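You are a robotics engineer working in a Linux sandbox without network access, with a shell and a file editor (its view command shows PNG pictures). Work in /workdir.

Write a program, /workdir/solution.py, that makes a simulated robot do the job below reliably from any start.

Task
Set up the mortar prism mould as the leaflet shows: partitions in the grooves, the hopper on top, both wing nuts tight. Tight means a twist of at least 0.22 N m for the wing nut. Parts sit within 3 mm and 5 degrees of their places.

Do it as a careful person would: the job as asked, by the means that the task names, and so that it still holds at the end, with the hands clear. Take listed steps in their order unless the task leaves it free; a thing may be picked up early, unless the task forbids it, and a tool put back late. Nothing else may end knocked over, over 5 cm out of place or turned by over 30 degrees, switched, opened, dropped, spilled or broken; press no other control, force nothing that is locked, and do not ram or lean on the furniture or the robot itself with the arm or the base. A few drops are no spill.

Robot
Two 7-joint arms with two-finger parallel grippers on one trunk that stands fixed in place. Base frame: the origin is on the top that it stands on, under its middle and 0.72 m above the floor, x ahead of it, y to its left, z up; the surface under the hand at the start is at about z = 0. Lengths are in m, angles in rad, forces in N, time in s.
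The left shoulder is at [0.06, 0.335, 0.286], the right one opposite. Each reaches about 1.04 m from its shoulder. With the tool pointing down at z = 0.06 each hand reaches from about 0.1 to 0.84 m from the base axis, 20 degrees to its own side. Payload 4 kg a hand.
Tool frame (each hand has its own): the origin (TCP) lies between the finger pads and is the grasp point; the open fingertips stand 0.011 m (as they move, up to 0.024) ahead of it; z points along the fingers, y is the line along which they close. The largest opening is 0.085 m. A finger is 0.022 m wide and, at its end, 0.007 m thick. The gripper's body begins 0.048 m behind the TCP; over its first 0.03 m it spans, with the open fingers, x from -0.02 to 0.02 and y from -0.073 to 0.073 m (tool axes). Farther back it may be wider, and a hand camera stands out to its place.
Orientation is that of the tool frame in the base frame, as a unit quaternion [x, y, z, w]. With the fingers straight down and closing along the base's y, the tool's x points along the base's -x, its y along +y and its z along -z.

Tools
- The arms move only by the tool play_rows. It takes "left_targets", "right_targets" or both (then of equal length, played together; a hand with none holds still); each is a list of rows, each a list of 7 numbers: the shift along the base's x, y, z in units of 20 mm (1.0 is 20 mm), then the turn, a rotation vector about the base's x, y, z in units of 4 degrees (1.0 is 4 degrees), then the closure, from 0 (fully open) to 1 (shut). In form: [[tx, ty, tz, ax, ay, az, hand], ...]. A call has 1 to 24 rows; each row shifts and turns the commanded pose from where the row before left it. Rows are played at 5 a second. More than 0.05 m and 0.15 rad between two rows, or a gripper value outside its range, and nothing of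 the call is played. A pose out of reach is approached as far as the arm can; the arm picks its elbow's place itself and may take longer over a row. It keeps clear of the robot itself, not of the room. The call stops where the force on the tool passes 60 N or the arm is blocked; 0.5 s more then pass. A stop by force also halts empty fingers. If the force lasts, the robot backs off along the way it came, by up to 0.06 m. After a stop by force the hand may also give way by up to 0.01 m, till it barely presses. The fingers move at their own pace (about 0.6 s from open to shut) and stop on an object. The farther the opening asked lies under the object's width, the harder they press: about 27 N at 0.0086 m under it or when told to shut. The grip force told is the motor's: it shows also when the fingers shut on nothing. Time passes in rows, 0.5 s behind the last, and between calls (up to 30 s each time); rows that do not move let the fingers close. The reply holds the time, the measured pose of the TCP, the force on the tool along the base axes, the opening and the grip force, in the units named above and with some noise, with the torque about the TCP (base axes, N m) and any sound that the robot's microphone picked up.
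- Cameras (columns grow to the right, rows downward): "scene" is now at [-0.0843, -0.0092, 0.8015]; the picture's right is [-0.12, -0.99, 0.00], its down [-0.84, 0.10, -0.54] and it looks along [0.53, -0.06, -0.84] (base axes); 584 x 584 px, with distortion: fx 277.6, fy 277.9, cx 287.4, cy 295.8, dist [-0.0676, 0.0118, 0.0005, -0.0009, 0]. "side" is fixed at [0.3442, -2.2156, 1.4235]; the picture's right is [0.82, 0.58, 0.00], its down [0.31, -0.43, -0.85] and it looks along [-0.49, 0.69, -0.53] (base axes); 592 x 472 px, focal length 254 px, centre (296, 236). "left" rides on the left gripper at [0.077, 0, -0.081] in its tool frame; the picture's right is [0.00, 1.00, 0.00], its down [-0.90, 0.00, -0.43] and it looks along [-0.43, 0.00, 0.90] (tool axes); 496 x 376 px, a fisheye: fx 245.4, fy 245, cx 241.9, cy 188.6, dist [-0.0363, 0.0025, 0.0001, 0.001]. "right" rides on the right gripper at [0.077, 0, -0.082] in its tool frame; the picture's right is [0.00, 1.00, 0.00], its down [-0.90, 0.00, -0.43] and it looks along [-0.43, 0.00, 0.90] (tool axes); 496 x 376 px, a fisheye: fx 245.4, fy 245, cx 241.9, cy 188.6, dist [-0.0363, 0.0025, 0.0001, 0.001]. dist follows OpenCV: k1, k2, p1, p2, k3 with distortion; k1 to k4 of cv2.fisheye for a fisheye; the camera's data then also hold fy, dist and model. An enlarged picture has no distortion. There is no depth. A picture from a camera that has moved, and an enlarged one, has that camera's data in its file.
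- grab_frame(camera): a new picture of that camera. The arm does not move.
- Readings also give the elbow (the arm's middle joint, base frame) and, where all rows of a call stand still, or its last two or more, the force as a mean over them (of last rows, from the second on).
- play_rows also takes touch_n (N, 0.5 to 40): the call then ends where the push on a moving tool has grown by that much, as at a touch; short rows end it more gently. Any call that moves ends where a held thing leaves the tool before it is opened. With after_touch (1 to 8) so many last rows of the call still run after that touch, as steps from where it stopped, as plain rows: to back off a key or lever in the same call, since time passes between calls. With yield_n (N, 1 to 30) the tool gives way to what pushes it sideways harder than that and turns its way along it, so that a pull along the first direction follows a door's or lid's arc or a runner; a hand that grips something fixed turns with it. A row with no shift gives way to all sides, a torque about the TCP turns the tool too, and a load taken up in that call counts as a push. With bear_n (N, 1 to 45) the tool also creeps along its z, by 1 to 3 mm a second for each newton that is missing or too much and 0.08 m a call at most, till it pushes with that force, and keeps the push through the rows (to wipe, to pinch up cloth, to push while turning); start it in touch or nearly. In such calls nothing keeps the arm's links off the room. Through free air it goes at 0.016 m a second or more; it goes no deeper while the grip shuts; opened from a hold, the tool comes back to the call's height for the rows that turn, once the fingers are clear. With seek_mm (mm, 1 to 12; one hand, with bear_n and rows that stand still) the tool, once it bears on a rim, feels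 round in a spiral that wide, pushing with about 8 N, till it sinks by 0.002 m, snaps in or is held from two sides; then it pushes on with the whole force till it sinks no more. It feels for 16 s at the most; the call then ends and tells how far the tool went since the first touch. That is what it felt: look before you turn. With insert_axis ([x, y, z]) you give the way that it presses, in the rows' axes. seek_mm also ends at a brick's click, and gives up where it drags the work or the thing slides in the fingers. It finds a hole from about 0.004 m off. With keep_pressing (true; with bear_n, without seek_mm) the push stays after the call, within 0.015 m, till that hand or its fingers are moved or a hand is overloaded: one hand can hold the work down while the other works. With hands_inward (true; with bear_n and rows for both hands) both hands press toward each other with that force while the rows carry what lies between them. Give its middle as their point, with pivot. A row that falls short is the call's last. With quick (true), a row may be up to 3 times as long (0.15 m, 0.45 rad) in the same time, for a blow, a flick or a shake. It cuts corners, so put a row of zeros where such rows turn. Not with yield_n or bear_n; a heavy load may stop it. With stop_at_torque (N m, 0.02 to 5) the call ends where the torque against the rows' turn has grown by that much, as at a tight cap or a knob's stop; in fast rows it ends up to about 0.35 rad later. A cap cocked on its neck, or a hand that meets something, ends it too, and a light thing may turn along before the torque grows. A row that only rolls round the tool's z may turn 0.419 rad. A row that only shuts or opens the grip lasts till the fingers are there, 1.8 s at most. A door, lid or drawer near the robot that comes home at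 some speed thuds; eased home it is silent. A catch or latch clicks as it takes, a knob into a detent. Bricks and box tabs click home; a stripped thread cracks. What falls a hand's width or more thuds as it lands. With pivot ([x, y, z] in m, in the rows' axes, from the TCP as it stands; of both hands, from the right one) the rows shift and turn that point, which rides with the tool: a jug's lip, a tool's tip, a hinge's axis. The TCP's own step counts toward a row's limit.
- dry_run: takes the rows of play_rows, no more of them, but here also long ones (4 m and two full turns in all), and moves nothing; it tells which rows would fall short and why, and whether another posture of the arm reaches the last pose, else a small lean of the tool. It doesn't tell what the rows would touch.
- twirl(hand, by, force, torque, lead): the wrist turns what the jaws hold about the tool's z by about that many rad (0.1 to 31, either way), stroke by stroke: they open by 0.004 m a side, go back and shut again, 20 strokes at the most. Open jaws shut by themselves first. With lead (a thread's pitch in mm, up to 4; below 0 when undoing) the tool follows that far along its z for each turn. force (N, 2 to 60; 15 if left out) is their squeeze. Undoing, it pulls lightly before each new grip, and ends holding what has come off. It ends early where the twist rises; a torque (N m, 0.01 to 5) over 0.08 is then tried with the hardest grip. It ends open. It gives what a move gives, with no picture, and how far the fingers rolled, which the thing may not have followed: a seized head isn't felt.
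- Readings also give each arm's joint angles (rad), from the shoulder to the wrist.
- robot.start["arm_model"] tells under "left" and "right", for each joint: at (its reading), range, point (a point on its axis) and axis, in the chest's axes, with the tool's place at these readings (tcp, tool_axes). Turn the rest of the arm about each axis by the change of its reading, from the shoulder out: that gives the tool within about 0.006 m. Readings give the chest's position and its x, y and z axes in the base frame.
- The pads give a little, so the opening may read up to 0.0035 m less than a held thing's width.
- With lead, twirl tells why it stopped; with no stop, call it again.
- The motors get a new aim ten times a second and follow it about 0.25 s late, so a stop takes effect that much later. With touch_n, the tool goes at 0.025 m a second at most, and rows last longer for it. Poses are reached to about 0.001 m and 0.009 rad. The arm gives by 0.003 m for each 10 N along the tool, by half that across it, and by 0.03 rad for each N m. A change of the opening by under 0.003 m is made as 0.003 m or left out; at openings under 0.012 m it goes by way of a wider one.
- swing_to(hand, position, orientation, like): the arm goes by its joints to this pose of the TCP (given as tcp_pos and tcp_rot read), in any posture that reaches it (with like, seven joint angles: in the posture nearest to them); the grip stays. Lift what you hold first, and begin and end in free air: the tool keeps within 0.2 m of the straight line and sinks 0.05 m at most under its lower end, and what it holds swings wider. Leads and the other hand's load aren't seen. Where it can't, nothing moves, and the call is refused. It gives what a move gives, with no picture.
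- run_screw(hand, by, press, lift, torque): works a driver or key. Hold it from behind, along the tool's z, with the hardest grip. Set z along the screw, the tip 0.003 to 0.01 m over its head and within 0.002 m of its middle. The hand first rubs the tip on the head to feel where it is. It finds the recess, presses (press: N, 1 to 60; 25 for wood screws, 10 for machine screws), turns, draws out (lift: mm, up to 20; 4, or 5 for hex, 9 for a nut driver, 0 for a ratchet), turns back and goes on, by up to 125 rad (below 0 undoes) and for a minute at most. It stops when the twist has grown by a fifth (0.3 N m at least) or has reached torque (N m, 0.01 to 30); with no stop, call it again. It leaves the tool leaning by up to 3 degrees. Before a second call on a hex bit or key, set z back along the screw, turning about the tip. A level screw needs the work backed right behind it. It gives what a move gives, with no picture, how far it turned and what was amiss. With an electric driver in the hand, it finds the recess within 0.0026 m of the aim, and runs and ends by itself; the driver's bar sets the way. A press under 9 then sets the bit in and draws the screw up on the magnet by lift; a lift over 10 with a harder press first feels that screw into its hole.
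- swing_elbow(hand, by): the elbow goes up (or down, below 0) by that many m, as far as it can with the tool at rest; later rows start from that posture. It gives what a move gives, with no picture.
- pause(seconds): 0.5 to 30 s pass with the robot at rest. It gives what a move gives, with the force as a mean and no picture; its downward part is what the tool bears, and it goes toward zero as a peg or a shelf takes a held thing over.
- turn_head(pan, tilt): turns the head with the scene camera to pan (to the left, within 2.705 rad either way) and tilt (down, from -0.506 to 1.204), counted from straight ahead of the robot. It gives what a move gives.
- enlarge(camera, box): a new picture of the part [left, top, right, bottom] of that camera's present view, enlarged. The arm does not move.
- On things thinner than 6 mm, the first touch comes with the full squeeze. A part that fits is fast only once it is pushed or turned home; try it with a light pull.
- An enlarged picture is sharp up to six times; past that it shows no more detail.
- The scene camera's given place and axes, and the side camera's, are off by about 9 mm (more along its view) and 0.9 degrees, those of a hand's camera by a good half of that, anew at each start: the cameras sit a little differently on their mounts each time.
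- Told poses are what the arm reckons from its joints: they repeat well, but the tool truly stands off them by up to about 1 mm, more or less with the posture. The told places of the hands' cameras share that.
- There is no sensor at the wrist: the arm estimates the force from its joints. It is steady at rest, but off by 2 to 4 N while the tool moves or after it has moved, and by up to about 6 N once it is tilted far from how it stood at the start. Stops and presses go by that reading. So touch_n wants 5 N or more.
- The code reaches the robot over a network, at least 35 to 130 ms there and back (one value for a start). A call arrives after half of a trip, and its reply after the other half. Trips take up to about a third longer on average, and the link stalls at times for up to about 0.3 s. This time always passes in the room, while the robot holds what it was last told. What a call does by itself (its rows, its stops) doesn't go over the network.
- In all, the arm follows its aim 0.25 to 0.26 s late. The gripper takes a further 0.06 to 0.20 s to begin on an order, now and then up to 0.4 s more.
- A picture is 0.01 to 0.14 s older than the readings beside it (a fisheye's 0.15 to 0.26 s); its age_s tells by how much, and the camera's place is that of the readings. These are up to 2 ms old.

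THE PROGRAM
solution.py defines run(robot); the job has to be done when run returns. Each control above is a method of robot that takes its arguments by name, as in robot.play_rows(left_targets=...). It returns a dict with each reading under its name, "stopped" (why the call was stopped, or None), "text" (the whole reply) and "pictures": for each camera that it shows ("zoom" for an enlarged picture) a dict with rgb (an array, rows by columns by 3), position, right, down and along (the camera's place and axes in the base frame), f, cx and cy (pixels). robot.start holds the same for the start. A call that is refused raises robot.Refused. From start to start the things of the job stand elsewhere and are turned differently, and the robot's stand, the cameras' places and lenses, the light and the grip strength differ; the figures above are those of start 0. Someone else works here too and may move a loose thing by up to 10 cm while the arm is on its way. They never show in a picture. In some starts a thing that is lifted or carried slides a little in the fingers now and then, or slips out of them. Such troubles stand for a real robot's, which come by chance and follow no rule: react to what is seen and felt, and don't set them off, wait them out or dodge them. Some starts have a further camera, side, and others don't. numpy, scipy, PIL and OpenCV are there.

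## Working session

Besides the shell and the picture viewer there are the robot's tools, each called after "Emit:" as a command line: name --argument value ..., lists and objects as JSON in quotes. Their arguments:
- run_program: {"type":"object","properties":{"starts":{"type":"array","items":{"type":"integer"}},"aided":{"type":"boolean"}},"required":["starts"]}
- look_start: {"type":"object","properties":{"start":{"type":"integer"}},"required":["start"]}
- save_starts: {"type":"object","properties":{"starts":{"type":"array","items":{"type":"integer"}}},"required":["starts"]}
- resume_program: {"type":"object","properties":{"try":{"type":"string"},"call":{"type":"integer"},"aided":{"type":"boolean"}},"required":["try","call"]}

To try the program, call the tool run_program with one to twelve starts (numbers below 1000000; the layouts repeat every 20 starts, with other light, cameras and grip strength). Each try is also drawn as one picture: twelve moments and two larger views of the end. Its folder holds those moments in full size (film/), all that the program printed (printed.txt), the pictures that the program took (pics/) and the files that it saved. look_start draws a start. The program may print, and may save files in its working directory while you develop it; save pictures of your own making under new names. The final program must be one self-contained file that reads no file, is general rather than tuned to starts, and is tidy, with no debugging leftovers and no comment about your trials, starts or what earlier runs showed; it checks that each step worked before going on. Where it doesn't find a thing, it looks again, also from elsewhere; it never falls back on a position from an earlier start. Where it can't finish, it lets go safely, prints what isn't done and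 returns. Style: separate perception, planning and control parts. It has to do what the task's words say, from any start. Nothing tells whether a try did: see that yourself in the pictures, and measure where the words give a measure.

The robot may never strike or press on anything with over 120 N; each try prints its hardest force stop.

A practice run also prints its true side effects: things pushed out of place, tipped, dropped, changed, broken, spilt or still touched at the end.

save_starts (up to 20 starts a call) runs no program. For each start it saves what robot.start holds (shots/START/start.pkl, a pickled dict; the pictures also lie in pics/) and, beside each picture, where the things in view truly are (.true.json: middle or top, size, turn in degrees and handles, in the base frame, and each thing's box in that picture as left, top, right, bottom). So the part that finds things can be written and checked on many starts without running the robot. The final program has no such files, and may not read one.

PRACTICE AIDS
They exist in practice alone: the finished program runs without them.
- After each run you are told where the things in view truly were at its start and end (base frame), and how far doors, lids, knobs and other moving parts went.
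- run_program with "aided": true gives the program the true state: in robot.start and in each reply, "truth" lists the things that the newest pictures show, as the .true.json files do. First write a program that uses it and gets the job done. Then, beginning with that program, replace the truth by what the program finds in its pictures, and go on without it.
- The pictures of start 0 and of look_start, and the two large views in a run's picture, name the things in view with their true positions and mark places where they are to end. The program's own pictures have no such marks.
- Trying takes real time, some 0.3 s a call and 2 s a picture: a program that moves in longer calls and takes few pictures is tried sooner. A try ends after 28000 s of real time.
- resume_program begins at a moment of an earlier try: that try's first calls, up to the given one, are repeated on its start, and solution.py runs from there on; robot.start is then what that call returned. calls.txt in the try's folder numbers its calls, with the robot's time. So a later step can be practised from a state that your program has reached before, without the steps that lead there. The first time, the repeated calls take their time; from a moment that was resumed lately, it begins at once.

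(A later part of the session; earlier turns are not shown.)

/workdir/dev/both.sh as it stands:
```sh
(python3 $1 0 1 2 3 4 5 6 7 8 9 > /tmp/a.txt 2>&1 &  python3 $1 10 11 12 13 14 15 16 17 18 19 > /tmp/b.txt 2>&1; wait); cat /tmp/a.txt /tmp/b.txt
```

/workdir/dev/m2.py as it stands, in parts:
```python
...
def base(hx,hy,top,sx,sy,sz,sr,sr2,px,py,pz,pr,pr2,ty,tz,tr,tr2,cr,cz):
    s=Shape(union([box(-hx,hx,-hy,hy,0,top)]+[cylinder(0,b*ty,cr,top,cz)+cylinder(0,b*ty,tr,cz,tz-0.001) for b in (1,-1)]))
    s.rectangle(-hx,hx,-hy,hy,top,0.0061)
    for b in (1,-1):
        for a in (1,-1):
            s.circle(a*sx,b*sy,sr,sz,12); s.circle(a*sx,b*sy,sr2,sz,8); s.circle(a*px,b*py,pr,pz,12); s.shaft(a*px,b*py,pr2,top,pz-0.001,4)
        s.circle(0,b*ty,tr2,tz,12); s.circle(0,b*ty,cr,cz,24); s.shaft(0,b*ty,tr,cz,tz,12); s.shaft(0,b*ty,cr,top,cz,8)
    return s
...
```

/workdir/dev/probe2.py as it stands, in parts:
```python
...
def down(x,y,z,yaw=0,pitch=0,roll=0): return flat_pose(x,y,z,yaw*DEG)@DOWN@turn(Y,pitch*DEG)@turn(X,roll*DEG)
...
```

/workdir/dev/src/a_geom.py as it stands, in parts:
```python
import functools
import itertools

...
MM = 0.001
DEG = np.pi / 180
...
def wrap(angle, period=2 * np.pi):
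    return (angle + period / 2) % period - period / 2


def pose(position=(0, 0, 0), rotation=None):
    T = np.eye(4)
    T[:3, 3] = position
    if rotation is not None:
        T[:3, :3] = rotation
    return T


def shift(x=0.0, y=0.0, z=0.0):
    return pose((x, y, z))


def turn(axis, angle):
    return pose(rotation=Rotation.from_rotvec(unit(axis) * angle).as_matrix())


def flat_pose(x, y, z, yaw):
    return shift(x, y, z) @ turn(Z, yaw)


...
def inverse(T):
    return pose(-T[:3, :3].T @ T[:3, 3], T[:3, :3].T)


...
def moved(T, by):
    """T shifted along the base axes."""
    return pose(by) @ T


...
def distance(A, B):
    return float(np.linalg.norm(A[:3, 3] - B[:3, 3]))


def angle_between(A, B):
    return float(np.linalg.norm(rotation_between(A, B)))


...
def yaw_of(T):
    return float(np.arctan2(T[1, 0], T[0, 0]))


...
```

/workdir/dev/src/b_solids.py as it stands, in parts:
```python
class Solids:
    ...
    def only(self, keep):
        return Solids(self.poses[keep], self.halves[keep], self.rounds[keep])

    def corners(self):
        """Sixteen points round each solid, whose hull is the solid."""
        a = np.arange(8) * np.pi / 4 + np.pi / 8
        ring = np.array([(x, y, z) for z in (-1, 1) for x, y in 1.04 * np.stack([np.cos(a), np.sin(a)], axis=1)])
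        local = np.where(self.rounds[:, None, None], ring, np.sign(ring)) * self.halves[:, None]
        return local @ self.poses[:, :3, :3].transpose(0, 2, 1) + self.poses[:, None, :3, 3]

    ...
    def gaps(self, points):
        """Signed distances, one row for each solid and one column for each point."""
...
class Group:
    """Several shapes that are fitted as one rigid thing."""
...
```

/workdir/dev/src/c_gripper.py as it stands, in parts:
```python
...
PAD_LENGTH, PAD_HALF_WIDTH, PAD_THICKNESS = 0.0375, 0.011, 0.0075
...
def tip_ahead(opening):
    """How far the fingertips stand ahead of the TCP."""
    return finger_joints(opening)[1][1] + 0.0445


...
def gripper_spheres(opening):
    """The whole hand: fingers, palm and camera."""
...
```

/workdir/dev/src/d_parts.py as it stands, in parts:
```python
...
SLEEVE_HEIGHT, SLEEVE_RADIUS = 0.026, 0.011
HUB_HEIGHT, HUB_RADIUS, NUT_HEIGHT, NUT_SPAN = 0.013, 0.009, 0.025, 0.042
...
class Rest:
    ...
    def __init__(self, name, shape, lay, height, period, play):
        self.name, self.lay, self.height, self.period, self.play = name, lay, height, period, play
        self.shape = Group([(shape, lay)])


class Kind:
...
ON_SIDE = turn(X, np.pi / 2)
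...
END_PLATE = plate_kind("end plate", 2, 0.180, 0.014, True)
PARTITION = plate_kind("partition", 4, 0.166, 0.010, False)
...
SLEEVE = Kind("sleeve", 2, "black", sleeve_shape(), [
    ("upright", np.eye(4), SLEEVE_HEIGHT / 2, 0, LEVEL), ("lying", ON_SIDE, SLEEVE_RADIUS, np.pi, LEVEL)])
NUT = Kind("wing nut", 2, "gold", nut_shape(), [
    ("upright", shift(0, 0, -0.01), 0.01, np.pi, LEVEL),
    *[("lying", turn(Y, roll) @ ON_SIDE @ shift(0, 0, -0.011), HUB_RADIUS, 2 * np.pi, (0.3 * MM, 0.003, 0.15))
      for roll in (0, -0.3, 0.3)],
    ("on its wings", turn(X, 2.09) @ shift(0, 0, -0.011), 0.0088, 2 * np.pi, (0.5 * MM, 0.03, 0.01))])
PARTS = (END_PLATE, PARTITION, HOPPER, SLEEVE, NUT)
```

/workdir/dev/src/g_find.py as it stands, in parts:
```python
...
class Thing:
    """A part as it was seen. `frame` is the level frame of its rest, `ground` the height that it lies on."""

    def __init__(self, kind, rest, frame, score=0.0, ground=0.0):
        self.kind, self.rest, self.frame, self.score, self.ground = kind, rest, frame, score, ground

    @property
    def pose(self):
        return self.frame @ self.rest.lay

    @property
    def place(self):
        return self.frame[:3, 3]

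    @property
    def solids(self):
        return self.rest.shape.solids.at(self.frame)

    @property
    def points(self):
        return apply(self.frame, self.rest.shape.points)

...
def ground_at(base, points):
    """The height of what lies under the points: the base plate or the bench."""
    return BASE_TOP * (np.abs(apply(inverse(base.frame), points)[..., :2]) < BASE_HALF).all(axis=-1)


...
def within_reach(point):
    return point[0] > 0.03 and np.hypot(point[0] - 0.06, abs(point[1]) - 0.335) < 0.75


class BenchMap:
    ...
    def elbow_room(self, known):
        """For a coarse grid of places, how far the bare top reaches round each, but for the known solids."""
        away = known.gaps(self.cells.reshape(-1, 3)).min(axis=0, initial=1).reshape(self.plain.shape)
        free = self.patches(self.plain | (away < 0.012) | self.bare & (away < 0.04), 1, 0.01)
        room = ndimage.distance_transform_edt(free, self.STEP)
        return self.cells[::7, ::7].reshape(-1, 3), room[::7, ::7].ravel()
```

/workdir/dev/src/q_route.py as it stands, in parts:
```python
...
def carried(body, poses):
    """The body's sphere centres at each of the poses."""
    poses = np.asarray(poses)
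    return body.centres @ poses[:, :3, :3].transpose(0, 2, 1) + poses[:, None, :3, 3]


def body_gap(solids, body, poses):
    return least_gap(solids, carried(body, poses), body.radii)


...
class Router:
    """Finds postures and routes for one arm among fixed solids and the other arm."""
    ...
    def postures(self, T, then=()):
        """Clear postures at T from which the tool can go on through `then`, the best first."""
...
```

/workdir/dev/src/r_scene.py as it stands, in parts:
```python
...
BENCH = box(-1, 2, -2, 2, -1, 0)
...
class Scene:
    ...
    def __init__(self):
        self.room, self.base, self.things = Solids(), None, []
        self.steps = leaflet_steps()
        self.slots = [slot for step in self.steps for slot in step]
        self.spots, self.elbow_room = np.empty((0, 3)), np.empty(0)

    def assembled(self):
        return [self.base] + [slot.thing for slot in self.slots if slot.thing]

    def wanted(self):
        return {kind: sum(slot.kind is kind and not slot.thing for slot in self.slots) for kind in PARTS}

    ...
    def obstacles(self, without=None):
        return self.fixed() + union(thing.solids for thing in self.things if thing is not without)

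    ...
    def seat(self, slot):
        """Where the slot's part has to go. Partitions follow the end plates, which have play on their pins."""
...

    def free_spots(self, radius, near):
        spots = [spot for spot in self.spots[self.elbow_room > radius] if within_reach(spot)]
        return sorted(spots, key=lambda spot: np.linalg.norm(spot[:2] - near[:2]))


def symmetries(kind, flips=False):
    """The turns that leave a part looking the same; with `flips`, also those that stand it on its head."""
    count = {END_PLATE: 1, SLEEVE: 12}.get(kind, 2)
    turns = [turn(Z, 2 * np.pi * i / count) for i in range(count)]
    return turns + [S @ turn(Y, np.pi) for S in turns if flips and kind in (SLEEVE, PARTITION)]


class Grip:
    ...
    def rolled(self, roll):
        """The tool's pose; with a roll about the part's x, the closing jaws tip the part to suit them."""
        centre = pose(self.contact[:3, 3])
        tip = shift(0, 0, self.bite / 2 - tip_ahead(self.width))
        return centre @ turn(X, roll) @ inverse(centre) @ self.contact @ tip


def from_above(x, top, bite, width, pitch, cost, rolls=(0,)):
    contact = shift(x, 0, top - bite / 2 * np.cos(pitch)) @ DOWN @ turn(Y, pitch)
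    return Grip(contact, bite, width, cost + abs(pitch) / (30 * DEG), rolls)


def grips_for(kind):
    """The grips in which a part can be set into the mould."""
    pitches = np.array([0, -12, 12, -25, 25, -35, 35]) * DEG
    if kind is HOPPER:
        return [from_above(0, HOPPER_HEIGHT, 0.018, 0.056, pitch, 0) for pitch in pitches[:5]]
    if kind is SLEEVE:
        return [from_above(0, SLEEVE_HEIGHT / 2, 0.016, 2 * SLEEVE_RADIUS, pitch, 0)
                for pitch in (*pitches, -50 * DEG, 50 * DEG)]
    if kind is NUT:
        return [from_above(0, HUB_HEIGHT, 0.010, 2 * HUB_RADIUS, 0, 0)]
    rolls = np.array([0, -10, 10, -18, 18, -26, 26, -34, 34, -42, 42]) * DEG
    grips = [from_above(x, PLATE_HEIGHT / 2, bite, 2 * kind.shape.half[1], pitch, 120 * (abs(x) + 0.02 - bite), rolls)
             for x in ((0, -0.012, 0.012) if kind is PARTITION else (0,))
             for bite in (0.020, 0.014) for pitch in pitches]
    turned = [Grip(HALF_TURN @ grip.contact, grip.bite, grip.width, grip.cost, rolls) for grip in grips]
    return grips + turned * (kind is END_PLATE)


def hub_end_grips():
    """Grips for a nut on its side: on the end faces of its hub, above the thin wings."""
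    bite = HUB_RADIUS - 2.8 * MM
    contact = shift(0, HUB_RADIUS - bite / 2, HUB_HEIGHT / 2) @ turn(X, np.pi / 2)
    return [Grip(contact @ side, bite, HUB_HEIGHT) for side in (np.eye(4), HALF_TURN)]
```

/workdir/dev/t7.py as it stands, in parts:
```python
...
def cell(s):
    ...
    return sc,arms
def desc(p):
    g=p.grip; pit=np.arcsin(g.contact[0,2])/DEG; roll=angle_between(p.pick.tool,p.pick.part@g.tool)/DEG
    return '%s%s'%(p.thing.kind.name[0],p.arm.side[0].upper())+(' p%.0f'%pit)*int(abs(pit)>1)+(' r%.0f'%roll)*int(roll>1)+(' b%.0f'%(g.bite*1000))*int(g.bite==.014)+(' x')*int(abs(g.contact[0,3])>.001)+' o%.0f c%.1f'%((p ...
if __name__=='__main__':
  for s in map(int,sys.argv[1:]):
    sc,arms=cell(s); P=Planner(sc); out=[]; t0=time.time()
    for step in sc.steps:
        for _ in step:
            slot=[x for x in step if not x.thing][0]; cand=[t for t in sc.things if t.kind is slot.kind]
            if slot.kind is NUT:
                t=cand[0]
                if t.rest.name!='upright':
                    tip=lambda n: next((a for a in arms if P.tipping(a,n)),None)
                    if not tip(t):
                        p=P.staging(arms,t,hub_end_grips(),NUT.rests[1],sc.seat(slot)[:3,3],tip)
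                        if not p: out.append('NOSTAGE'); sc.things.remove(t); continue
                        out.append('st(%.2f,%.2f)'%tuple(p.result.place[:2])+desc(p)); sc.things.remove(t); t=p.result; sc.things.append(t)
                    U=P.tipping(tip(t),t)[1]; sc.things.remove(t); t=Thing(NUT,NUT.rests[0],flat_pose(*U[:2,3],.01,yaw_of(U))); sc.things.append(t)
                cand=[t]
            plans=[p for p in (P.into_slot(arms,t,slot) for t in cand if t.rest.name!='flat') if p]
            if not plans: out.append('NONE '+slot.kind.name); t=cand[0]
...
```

```bash
cd /workdir/dev; python3 - <<'E'
s=open('src/a_geom.py').read()
s=s.replace("import functools\n","import copy\nimport functools\n"); open('src/a_geom.py','w').write(s)
s=open('src/r_scene.py').read()
old=s[s.index("    def free_spots"):s.index("def symmetries")]
s=s.replace(old,'''    def bare_round(self, points):
        """How far the bare bench top reaches round the points, at the least."""
        nearest = np.linalg.norm(self.spots[:, None, :2] - points[::8, :2], axis=2).argmin(axis=0)
        return self.elbow_room[nearest].min()

    def replace(self, thing, other=None):
        self.things = [t for t in self.things if t is not thing] + [other] * bool(other)

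    def supposing(self, thing, other):
        """This scene with one loose thing put in another's stead."""
        scene = copy.copy(self)
        scene.replace(thing, other)
        return scene

    def when_due(self, kind):
        """This scene as it will be when the turn of that kind of part has come."""
        scene = copy.copy(self)
        scene.steps = [[copy.copy(slot) for slot in step] for step in self.steps]
        for slot in itertools.takewhile(lambda slot: slot.kind is not kind, scene.slots):
            slot.thing = slot.thing or standing(slot.kind, scene.seat(slot))
            scene.things = [thing for thing in scene.things if thing.kind is not slot.kind]
        return scene


def standing(kind, part):
    """The thing for an upright part at that pose."""
    rest = kind.rests[0]
    frame = part @ inverse(rest.lay)
    return Thing(kind, rest, frame, 1.0, frame[2, 3] - rest.height)


''')
s=s.replace('''        self.slots = [slot for step in self.steps for slot in step]
''','').replace('''    def assembled(self):''','''    @property
    def slots(self):
        return [slot for step in self.steps for slot in step]

    def vacant(self, kind):
        return [slot for slot in self.slots if slot.kind is kind and not slot.thing]

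    def assembled(self):''').replace("sum(slot.kind is kind and not slot.thing for slot in self.slots)","len(self.vacant(kind))")
s=s.replace('''        return [from_above(0, SLEEVE_HEIGHT / 2, 0.016, 2 * SLEEVE_RADIUS, pitch, 0)
                for pitch in (*pitches, -50 * DEG, 50 * DEG)]''','''        return [from_above(0, SLEEVE_HEIGHT / 2, bite, 2 * SLEEVE_RADIUS, pitch, 200 * (0.016 - bite))
                for bite in (0.016, 0.010) for pitch in (*pitches, -50 * DEG, 50 * DEG)]''')
open('src/r_scene.py','w').write(s)
E
cat > src/s_plan.py <<'E'


# ======================================================================
# Planning: picking and placing
# ======================================================================

APPROACH = 0.065
AMPLE_GAP, LEAST_GAP = 5 * MM, 1.5 * MM
TIP_LEAN, TIP_TURN, TIP_OPENING = 25 * DEG, 68 * DEG, NUT_SPAN + 0.014


def backed(tool, by=APPROACH):
    return tool @ shift(0, 0, -by)


def lifted(T, by=APPROACH):
    return moved(T, by * Z)


class Stance:
    """A tool pose at which to close or open the jaws, with the opening that leaves the most room."""

    def __init__(self, tool, opening, cost=0.0):
        self.tool, self.opening, self.cost = tool, opening, cost


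def find_stance(solids, part, grip, roll, way):
    """The stance for a grip on a part at that pose, reached along `way`; None if the hand has no room."""
    tool = part @ grip.rolled(roll)
    shut = gripper_spheres(grip.width)
    if tool[2, 2] > -0.6 or (carried(shut, [tool])[0, :, 2] - shut.radii).min() < 1.2 * MM:
        return None
    least = body_gap(solids, shut, [tool]).min()
    if least < LEAST_GAP:
        return None
    poses = [way(tool, by) for by in (0, 0.012, 0.03, APPROACH)]
    width, options = grip.width * np.cos(roll) + grip.bite * abs(np.sin(roll)), []
    for play in (0.008, 0.005, 0.0035, 0.0025):
        opening = round(width + 2 * play, 3)
        gap = body_gap(solids, gripper_spheres(opening), poses).min()
        options.append((min(gap, least, 0.8 * play, AMPLE_GAP), opening))
        if gap > 0.8 * play:
            break
    gap, opening = max(options)
    return Stance(tool, opening, 3 * abs(roll) + 4 * (1 - gap / AMPLE_GAP)) if gap >= LEAST_GAP else None


class Transfer:
    """One arm takes a thing in a grip, and sets it into a slot or lays it down as `result`."""

    def __init__(self, arm, thing, grip, pick, place, cost):
        self.arm, self.thing, self.grip, self.pick, self.place, self.cost = arm, thing, grip, pick, place, cost
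        self.slot, self.result = None, None


class Tipping:
    """One arm takes a lying nut by its wing tips and tips it up over its rim, along `arc`."""

    def __init__(self, arm, thing, pick, arc, result):
        self.arm, self.thing, self.pick, self.arc, self.result, self.cost = arm, thing, pick, arc, result, 0.0


def cheapest(plans):
    return min((plan for plan in plans if plan), key=lambda plan: plan.cost, default=None)


class Planner:
    """Plans the next move of a part, for any of the given arms."""

    def __init__(self, scene, arms):
        self.scene, self.arms = scene, arms

    def able(self, arm, thing, poses):
        """Whether the arm can lead its tool through the poses while the other arm is parked."""
        solids = BENCH + self.scene.obstacles(thing)
        router = Router(arm.kinematics, solids, arm.other.parked_body, gripper_spheres(0.03))
        return len(router.postures(poses[0], poses[1:])) > 0

    def near(self, place, without):
        solids = self.scene.obstacles(without)
        return solids.only(solids.gaps(place[None])[:, 0] < 0.3)

    @staticmethod
    def picks(solids, thing, grip):
        for S in symmetries(thing.kind, flips=True):
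            for roll in grip.rolls if thing.rest.name == "upright" else (0,):
                stance = find_stance(solids, thing.pose @ S, grip, roll, backed)
                if stance:
                    yield stance
                    if stance.cost < 3 * abs(roll) + 0.5:
                        break

    @staticmethod
    def strain(arm, pick, place):
        """The cost of reaching far, and of turning the wrist far or near to its limit."""
        shoulder = arm.kinematics.shoulder
        rolls = [wrap(yaw_of(T) - np.arctan2(*(T[:2, 3] - shoulder[:2])[::-1])) for T in (pick, place)]
        reach = sum(np.linalg.norm(T[:2, 3] - shoulder[:2]) for T in (pick, place))
        at_hand = distance(backed(pick), arm.pose) < 0.03 and angle_between(pick, arm.pose) < 0.2
        return 2 * reach + 0.15 * abs(rolls[0] - rolls[1]) + 0.1 * sum(np.abs(rolls)) - 0.5 * at_hand

    def transfer(self, thing, grips, goals, depth=0.0, turns=0.0):
        """The cheapest way to bring a thing to one of the goals and to turn it there, or None."""
        at_pick, at_place = self.near(thing.place, thing), self.near(goals[0][:3, 3], thing)

        @functools.cache
        def can_pick(arm, pick):
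            return self.able(arm, thing, [backed(pick.tool), pick.tool, lifted(pick.tool)])

        @functools.cache
        def can_place(arm, place):
            turning = [place.tool @ turn(Z, turns * share) for share in (0.5, 1) if turns]
            return self.able(arm, thing, [lifted(place.tool, APPROACH + depth), place.tool, *turning])

        best = None
        for grip in sorted(grips, key=lambda grip: grip.cost):
            if best and best.cost < grip.cost + 1.2:
                break
            places = [place for place in (find_stance(at_place, goal, grip, 0, lifted) for goal in goals) if place]
            plans = [Transfer(arm, thing, grip, pick, place,
                              grip.cost + pick.cost + place.cost + self.strain(arm, pick.tool, place.tool))
                     for pick in (self.picks(at_pick, thing, grip) if places else ())
                     for place in places for arm in self.arms]
            plans = sorted((plan for plan in plans if not best or plan.cost < best.cost), key=lambda plan: plan.cost)
            best = next((p for p in plans if can_pick(p.arm, p.pick) and can_place(p.arm, p.place)), best)
        return best

    def into_slot(self, thing):
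        """The transfer of a thing into a vacant slot, or None."""
        kind, plans = thing.kind, []
        if thing.rest.name != "upright" and kind is not SLEEVE:
            return None
        for slot in self.scene.vacant(kind)[:1 if kind is PARTITION else 2]:
            turns = [turn(Z, yaw) for yaw in np.arange(8) * np.pi / 4] if kind is NUT else symmetries(kind)
            goals = [self.scene.seat(slot) @ S for S in turns]
            plans.append(self.transfer(thing, grips_for(kind), goals, slot.depth, 1.1 * np.pi * (kind is NUT)))
            if plans[-1]:
                plans[-1].slot = slot
        return cheapest(plans)

    def tipping(self, nut):
        """The tipping up of a nut that lies level, or None."""
        if nut.rest.name != "lying" or abs(nut.pose[2, 0]) > 0.16:
            return None
        level = flat_pose(*nut.pose[:2, 3], nut.ground + HUB_RADIUS, yaw_of(nut.pose)) @ ON_SIDE
        axes = pose(rotation=np.array([Z, -X, -Y]).T)
        grip = (shift(0, 1.5 * MM - HUB_RADIUS, 0.018) @ axes @ turn(Y, -TIP_LEAN)
                @ shift(-PAD_HALF_WIDTH, 0, -tip_ahead(NUT_SPAN)))
        rim = level @ shift(0, -HUB_RADIUS, 0)

        def tipped(angle):
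            return rim @ turn(X, -angle) @ shift(0, HUB_RADIUS, 0)

        arc = [lifted(tipped(angle), 1.5 * MM) @ grip for angle in np.linspace(0, TIP_TURN, 9)[1:]]
        poses = [backed(level @ grip), level @ grip, *arc, lifted(arc[-1])]
        solids, result = self.near(nut.place, nut), standing(NUT, tipped(np.pi / 2))
        solids = solids.only(solids.corners()[..., 2].max(axis=1) > nut.ground + MM)
        if body_gap(solids, gripper_spheres(TIP_OPENING), poses).min() < AMPLE_GAP:
            return None
        stances = [find_stance(solids, result.pose @ S, grips_for(NUT)[0], 0, backed) for S in symmetries(NUT)]
        if not all(stance and stance.cost < 1 for stance in stances):
            return None
        for arm in sorted(self.arms, key=lambda arm: np.linalg.norm(nut.place - arm.kinematics.shoulder)):
            if self.able(arm, nut, poses):
                return Tipping(arm, nut, Stance(poses[1], TIP_OPENING), arc, result)
        return None

    def direct(self, thing):
        return self.tipping(thing) if thing.kind is NUT and thing.rest.name != "upright" else self.into_slot(thing)

    @staticmethod
    def carrying(thing):
        """The grips in which a thing can be carried, and the way in which it is then laid down."""
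        if thing.kind is NUT and thing.rest.name != "upright":
            return hub_end_grips(), NUT.rests[1]
        return grips_for(thing.kind), thing.kind.rests[0]

    def graspable(self, thing, worst=np.inf):
        solids = self.near(thing.place, thing)
        return any(pick.cost + grip.cost < worst and self.able(arm, thing, [backed(pick.tool), pick.tool])
                   for grip in self.carrying(thing)[0] for pick in self.picks(solids, thing, grip) for arm in self.arms)

    def resting_places(self, thing, rest):
        """The thing as it could be laid down on the bare bench or base plate, handy places first."""
        scene, solids = self.scene, self.scene.obstacles(thing)
        seats = np.array([scene.seat(slot)[:3, 3] for slot in scene.vacant(thing.kind)[:1] if thing.kind is not PARTITION]
                         or [scene.base.place])
        spots, room = scene.spots[scene.elbow_room > 0.045], scene.elbow_room[scene.elbow_room > 0.045]
        spots = spots[np.argsort(np.linalg.norm(spots[:, None] - seats, axis=2).min(axis=1) - 4 * np.minimum(room, 0.08))]
        tried = []
        for spot in [scene.base.place] * (thing.kind is END_PLATE) + list(spots):
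            if not within_reach(spot) or any(np.linalg.norm(spot - other) < 0.04 for other in tried):
                continue
            tried.append(spot)
            ground = ground_at(scene.base, spot)
            standing_out = solids.only(solids.corners()[..., 2].max(axis=1) > ground + MM)
            for yaw in yaw_of(thing.frame) + np.array([0, 1, -1, 2, -2, 3, -3, 4]) * np.pi / 4:
                there = Thing(thing.kind, rest, flat_pose(*spot[:2], ground + rest.lowest, yaw), 1.0, ground)
                if standing_out.gaps(there.points).min() > 0.025 and (ground or scene.bare_round(there.points) > 0.025):
                    yield there
            if len(tried) > 60:
                return

    def staging(self, thing, helpers):
        """A transfer to a resting place from which the helpers can go on with the thing, or None."""
        grips, rest = self.carrying(thing)
        for there in self.resting_places(thing, rest) if self.graspable(thing) else ():
            if Planner(self.scene.supposing(thing, there).when_due(thing.kind), helpers).direct(there):
                plan = self.transfer(thing, grips, [there.pose @ S for S in symmetries(thing.kind)[:1 + 11 * (thing.kind is SLEEVE)]])
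                if plan:
                    plan.result = there
                    return plan
        return None
E
python3 - <<'E'
s=open('/workdir/dev/src/d_parts.py').read()
s=s.replace('''        self.shape = Group([(shape, lay)])
''','''        self.shape = Group([(shape, lay)])
        self.lowest = -self.shape.points[:, 2].min()
''')
open('/workdir/dev/src/d_parts.py','w').write(s)
t=open('/workdir/dev/t7.py').read()
t=t[:t.index("def desc")]+'''def desc(p):
    if isinstance(p,Tipping): return 'tip'+p.arm.side[0].upper()
    g=p.grip; pit=np.arcsin(g.contact[0,2])/DEG; roll=np.arcsin(p.pick.tool[2,1])/DEG
    return ('st(%.2f,%.2f)'%tuple(p.result.place[:2]) if p.result else '')+'%s%s'%(p.thing.kind.name[0],p.arm.side[0].upper())+(' p%.0f'%pit)*int(abs(pit)>1)+(' r%.0f'%roll)*int(abs(roll)>4)+(' b')*int(g.bite in(.014,.01) and p.thing.kind is not NUT)+(' x')*int(abs(g.contact[0,3])>.001)+(' c%.1f'%p.cost)*int(p.cost>3.5)
if __name__=='__main__':
  for s in map(int,sys.argv[1:]):
    sc,arms=cell(s); P=Planner(sc,arms); out=[]; t0=time.time()
    for t in list(sc.things):
        if t.kind in (SLEEVE,NUT) and not Planner(sc.when_due(t.kind),arms).graspable(t,2.5):
            p=P.staging(t,arms); out.append('early '+(desc(p) if p else 'NONE'))
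            if p: sc.replace(t,p.result)
    for kind in PARTS:
        while sc.vacant(kind):
            cand=[t for t in sc.things if t.kind is kind]
            p=cheapest(P.direct(t) for t in cand) or next((p for p in (P.staging(t,arms) for t in cand if t.rest.name!='flat') if p),None)
            if not p: out.append('NONE '+kind.name); sc.replace(cand[0]); sl=sc.vacant(kind)[0]; sl.thing=standing(kind,sc.seat(sl)); continue
            out.append(desc(p)); sc.replace(p.thing,p.result)
            if not p.result: p.slot.thing=standing(kind,sc.seat(p.slot))
    print(s,'%.0fs'%(time.time()-t0),'|'.join(out),flush=True)
'''
open('/workdir/dev/t7.py','w').write(t)
E
export OMP_NUM_THREADS=1; time timeout 560 bash both.sh t7.py
```

```text
0 10s eL p35|eR p-35|pL|pL|pL|pL p-12|hR|sR|sR|st(0.35,-0.33)wR|tipR|wR|st(0.12,0.09)wR|tipR|wR
1 20s eR p-35|eR p35 c3.7|pL r4|pL p-12|pL p25|pL p-25 r-29 c3.8|hR|sL|sR|st(0.37,-0.31)wR|tipR|wR|st(0.43,0.09)wL|tipL|wL
2 16s early st(0.50,-0.42)wR|eR p-35|eL p-35 r-6|pL r10|pL r-13|pL|pL r-20|hR|sR|sR b|tipR|wR|st(0.14,0.17)wR|tipR|wR
3 18s early NONE|eR p-35 b c3.7|eL p-25 r32 b c7.0|pL|pL p-12|pL|pL p12 r12|hR|sR|sL|st(0.06,-0.14)wL|tipL|wL|NONE wing nut
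4 7s early NONE|eR p-35|eL p-35|pL|pL|pL|pL p-12 r-15|hR|sR|sR|st(0.48,-0.31)wR|tipR|wR|NONE wing nut
5 13s eR p-35|eR p-35|pL|pL|pL p-12|pL p-25|hR|sR|sR p12|st(0.37,-0.33)wR|tipR|wR|st(0.16,0.11)wR|tipR|wR
6 15s early NONE|eR p-35 b c5.6|eL p-25 c5.6|pL|pL p-12 r-4|pL r-10|pL p-25 r-10|hR p-12|sR|sL|st(0.41,-0.27)wR|tipR|wR|NONE wing nut
7 13s early NONE|eR p-35|eL p-35 r-13 b c7.1|pL r8|pL|pL|pL p-12 r7|hR|sR p-12 b|sL p-12 b c3.6|st(0.50,-0.31)wR|tipR|wR|NONE wing nut
8 8s eR p-35|eL p-35 r-5|pL|pL r-6|pL r11|pL r-13|hR|sL|sR|st(0.48,-0.29)wR|tipR|wR|st(0.14,0.09)wR|tipR|wR
9 21s eL p-35|st(0.33,0.11)eL r8|eR p-35 c4.1|pL r-4|pL|pL p-12 r5|NONE partition|hL|sL|sL|tipR|wR|st(0.14,0.05)wL|tipR|wL
10 13s eR p-35|eL p-35|pL|pL|pL r5|pL p-25 r-29 c3.9|hR p-12|sR|sL|st(0.43,-0.35)wR|tipR|wR|st(0.16,0.11)wR|tipR|wR
11 14s eL p-35|st(0.33,0.11)eL p-12|eR p-35 c4.1|pL|pL|pL r-12|pL r-28 b c6.3|hL|sL|sR|st(0.39,-0.12)wL|tipR|wR|st(0.14,0.09)wR|tipR|wL
12 9s eL p-35|eL p-25 c5.5|pL|pL|pL r6|pL r-20|hR p-12|sL|sR|st(0.16,-0.19)wL|tipL|wL|st(0.45,-0.23)wR|tipR|wR
13 21s early st(0.31,-0.46)wR|eR p-35|eL p-35|pL|pL|pL|pL p-12|hR|sR|sR|tipR|wR|st(0.20,0.17)wR|tipR|wR
14 26s eL p-35|eR p35 c4.1|pL|pL|pL r-20|pR p35 c3.7|hR p-12|sL|sR|st(0.43,-0.23)wR|tipR|wR|st(0.10,-0.14)wL|tipL|wL
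15 27s eL p-35|eR p-35 r10 c4.4|pL|pL p-12|pL r5|pL r-10|hR p-12|sR|sL|st(0.14,-0.04)wL|tipL|wR|st(0.50,-0.02)wR|tipR|wL
16 9s early NONE|eR p-35|eL p-35 r35 c5.2|pL|pL|pL|pL r8|hR p-12|sR|sL|st(0.43,-0.33)wR|tipR|wR|NONE wing nut
17 8s early NONE|eL p-35|eL p-35|pL r4|pL p-12|pL|pL p-12|hR|sR|sL|st(0.41,-0.29)wR|tipR|wR|NONE wing nut
18 10s eL p-35|st(0.33,0.11)eL|eR p-35 c4.1|pL|pL|pL p35|NONE partition|hR p-12|sL|sL|st(0.43,-0.12)wR|tipR|wL|st(0.43,-0.12)wL|tipR|wR
19 8s eL p-35|eL p35 r10 c3.8|pL|pL|pL|pL p-12|hR|sL|sL|wL|st(0.33,-0.14)wR|tipR|wR
real	2m25.425s
user	4m39.255s
sys	0m2.370s
```

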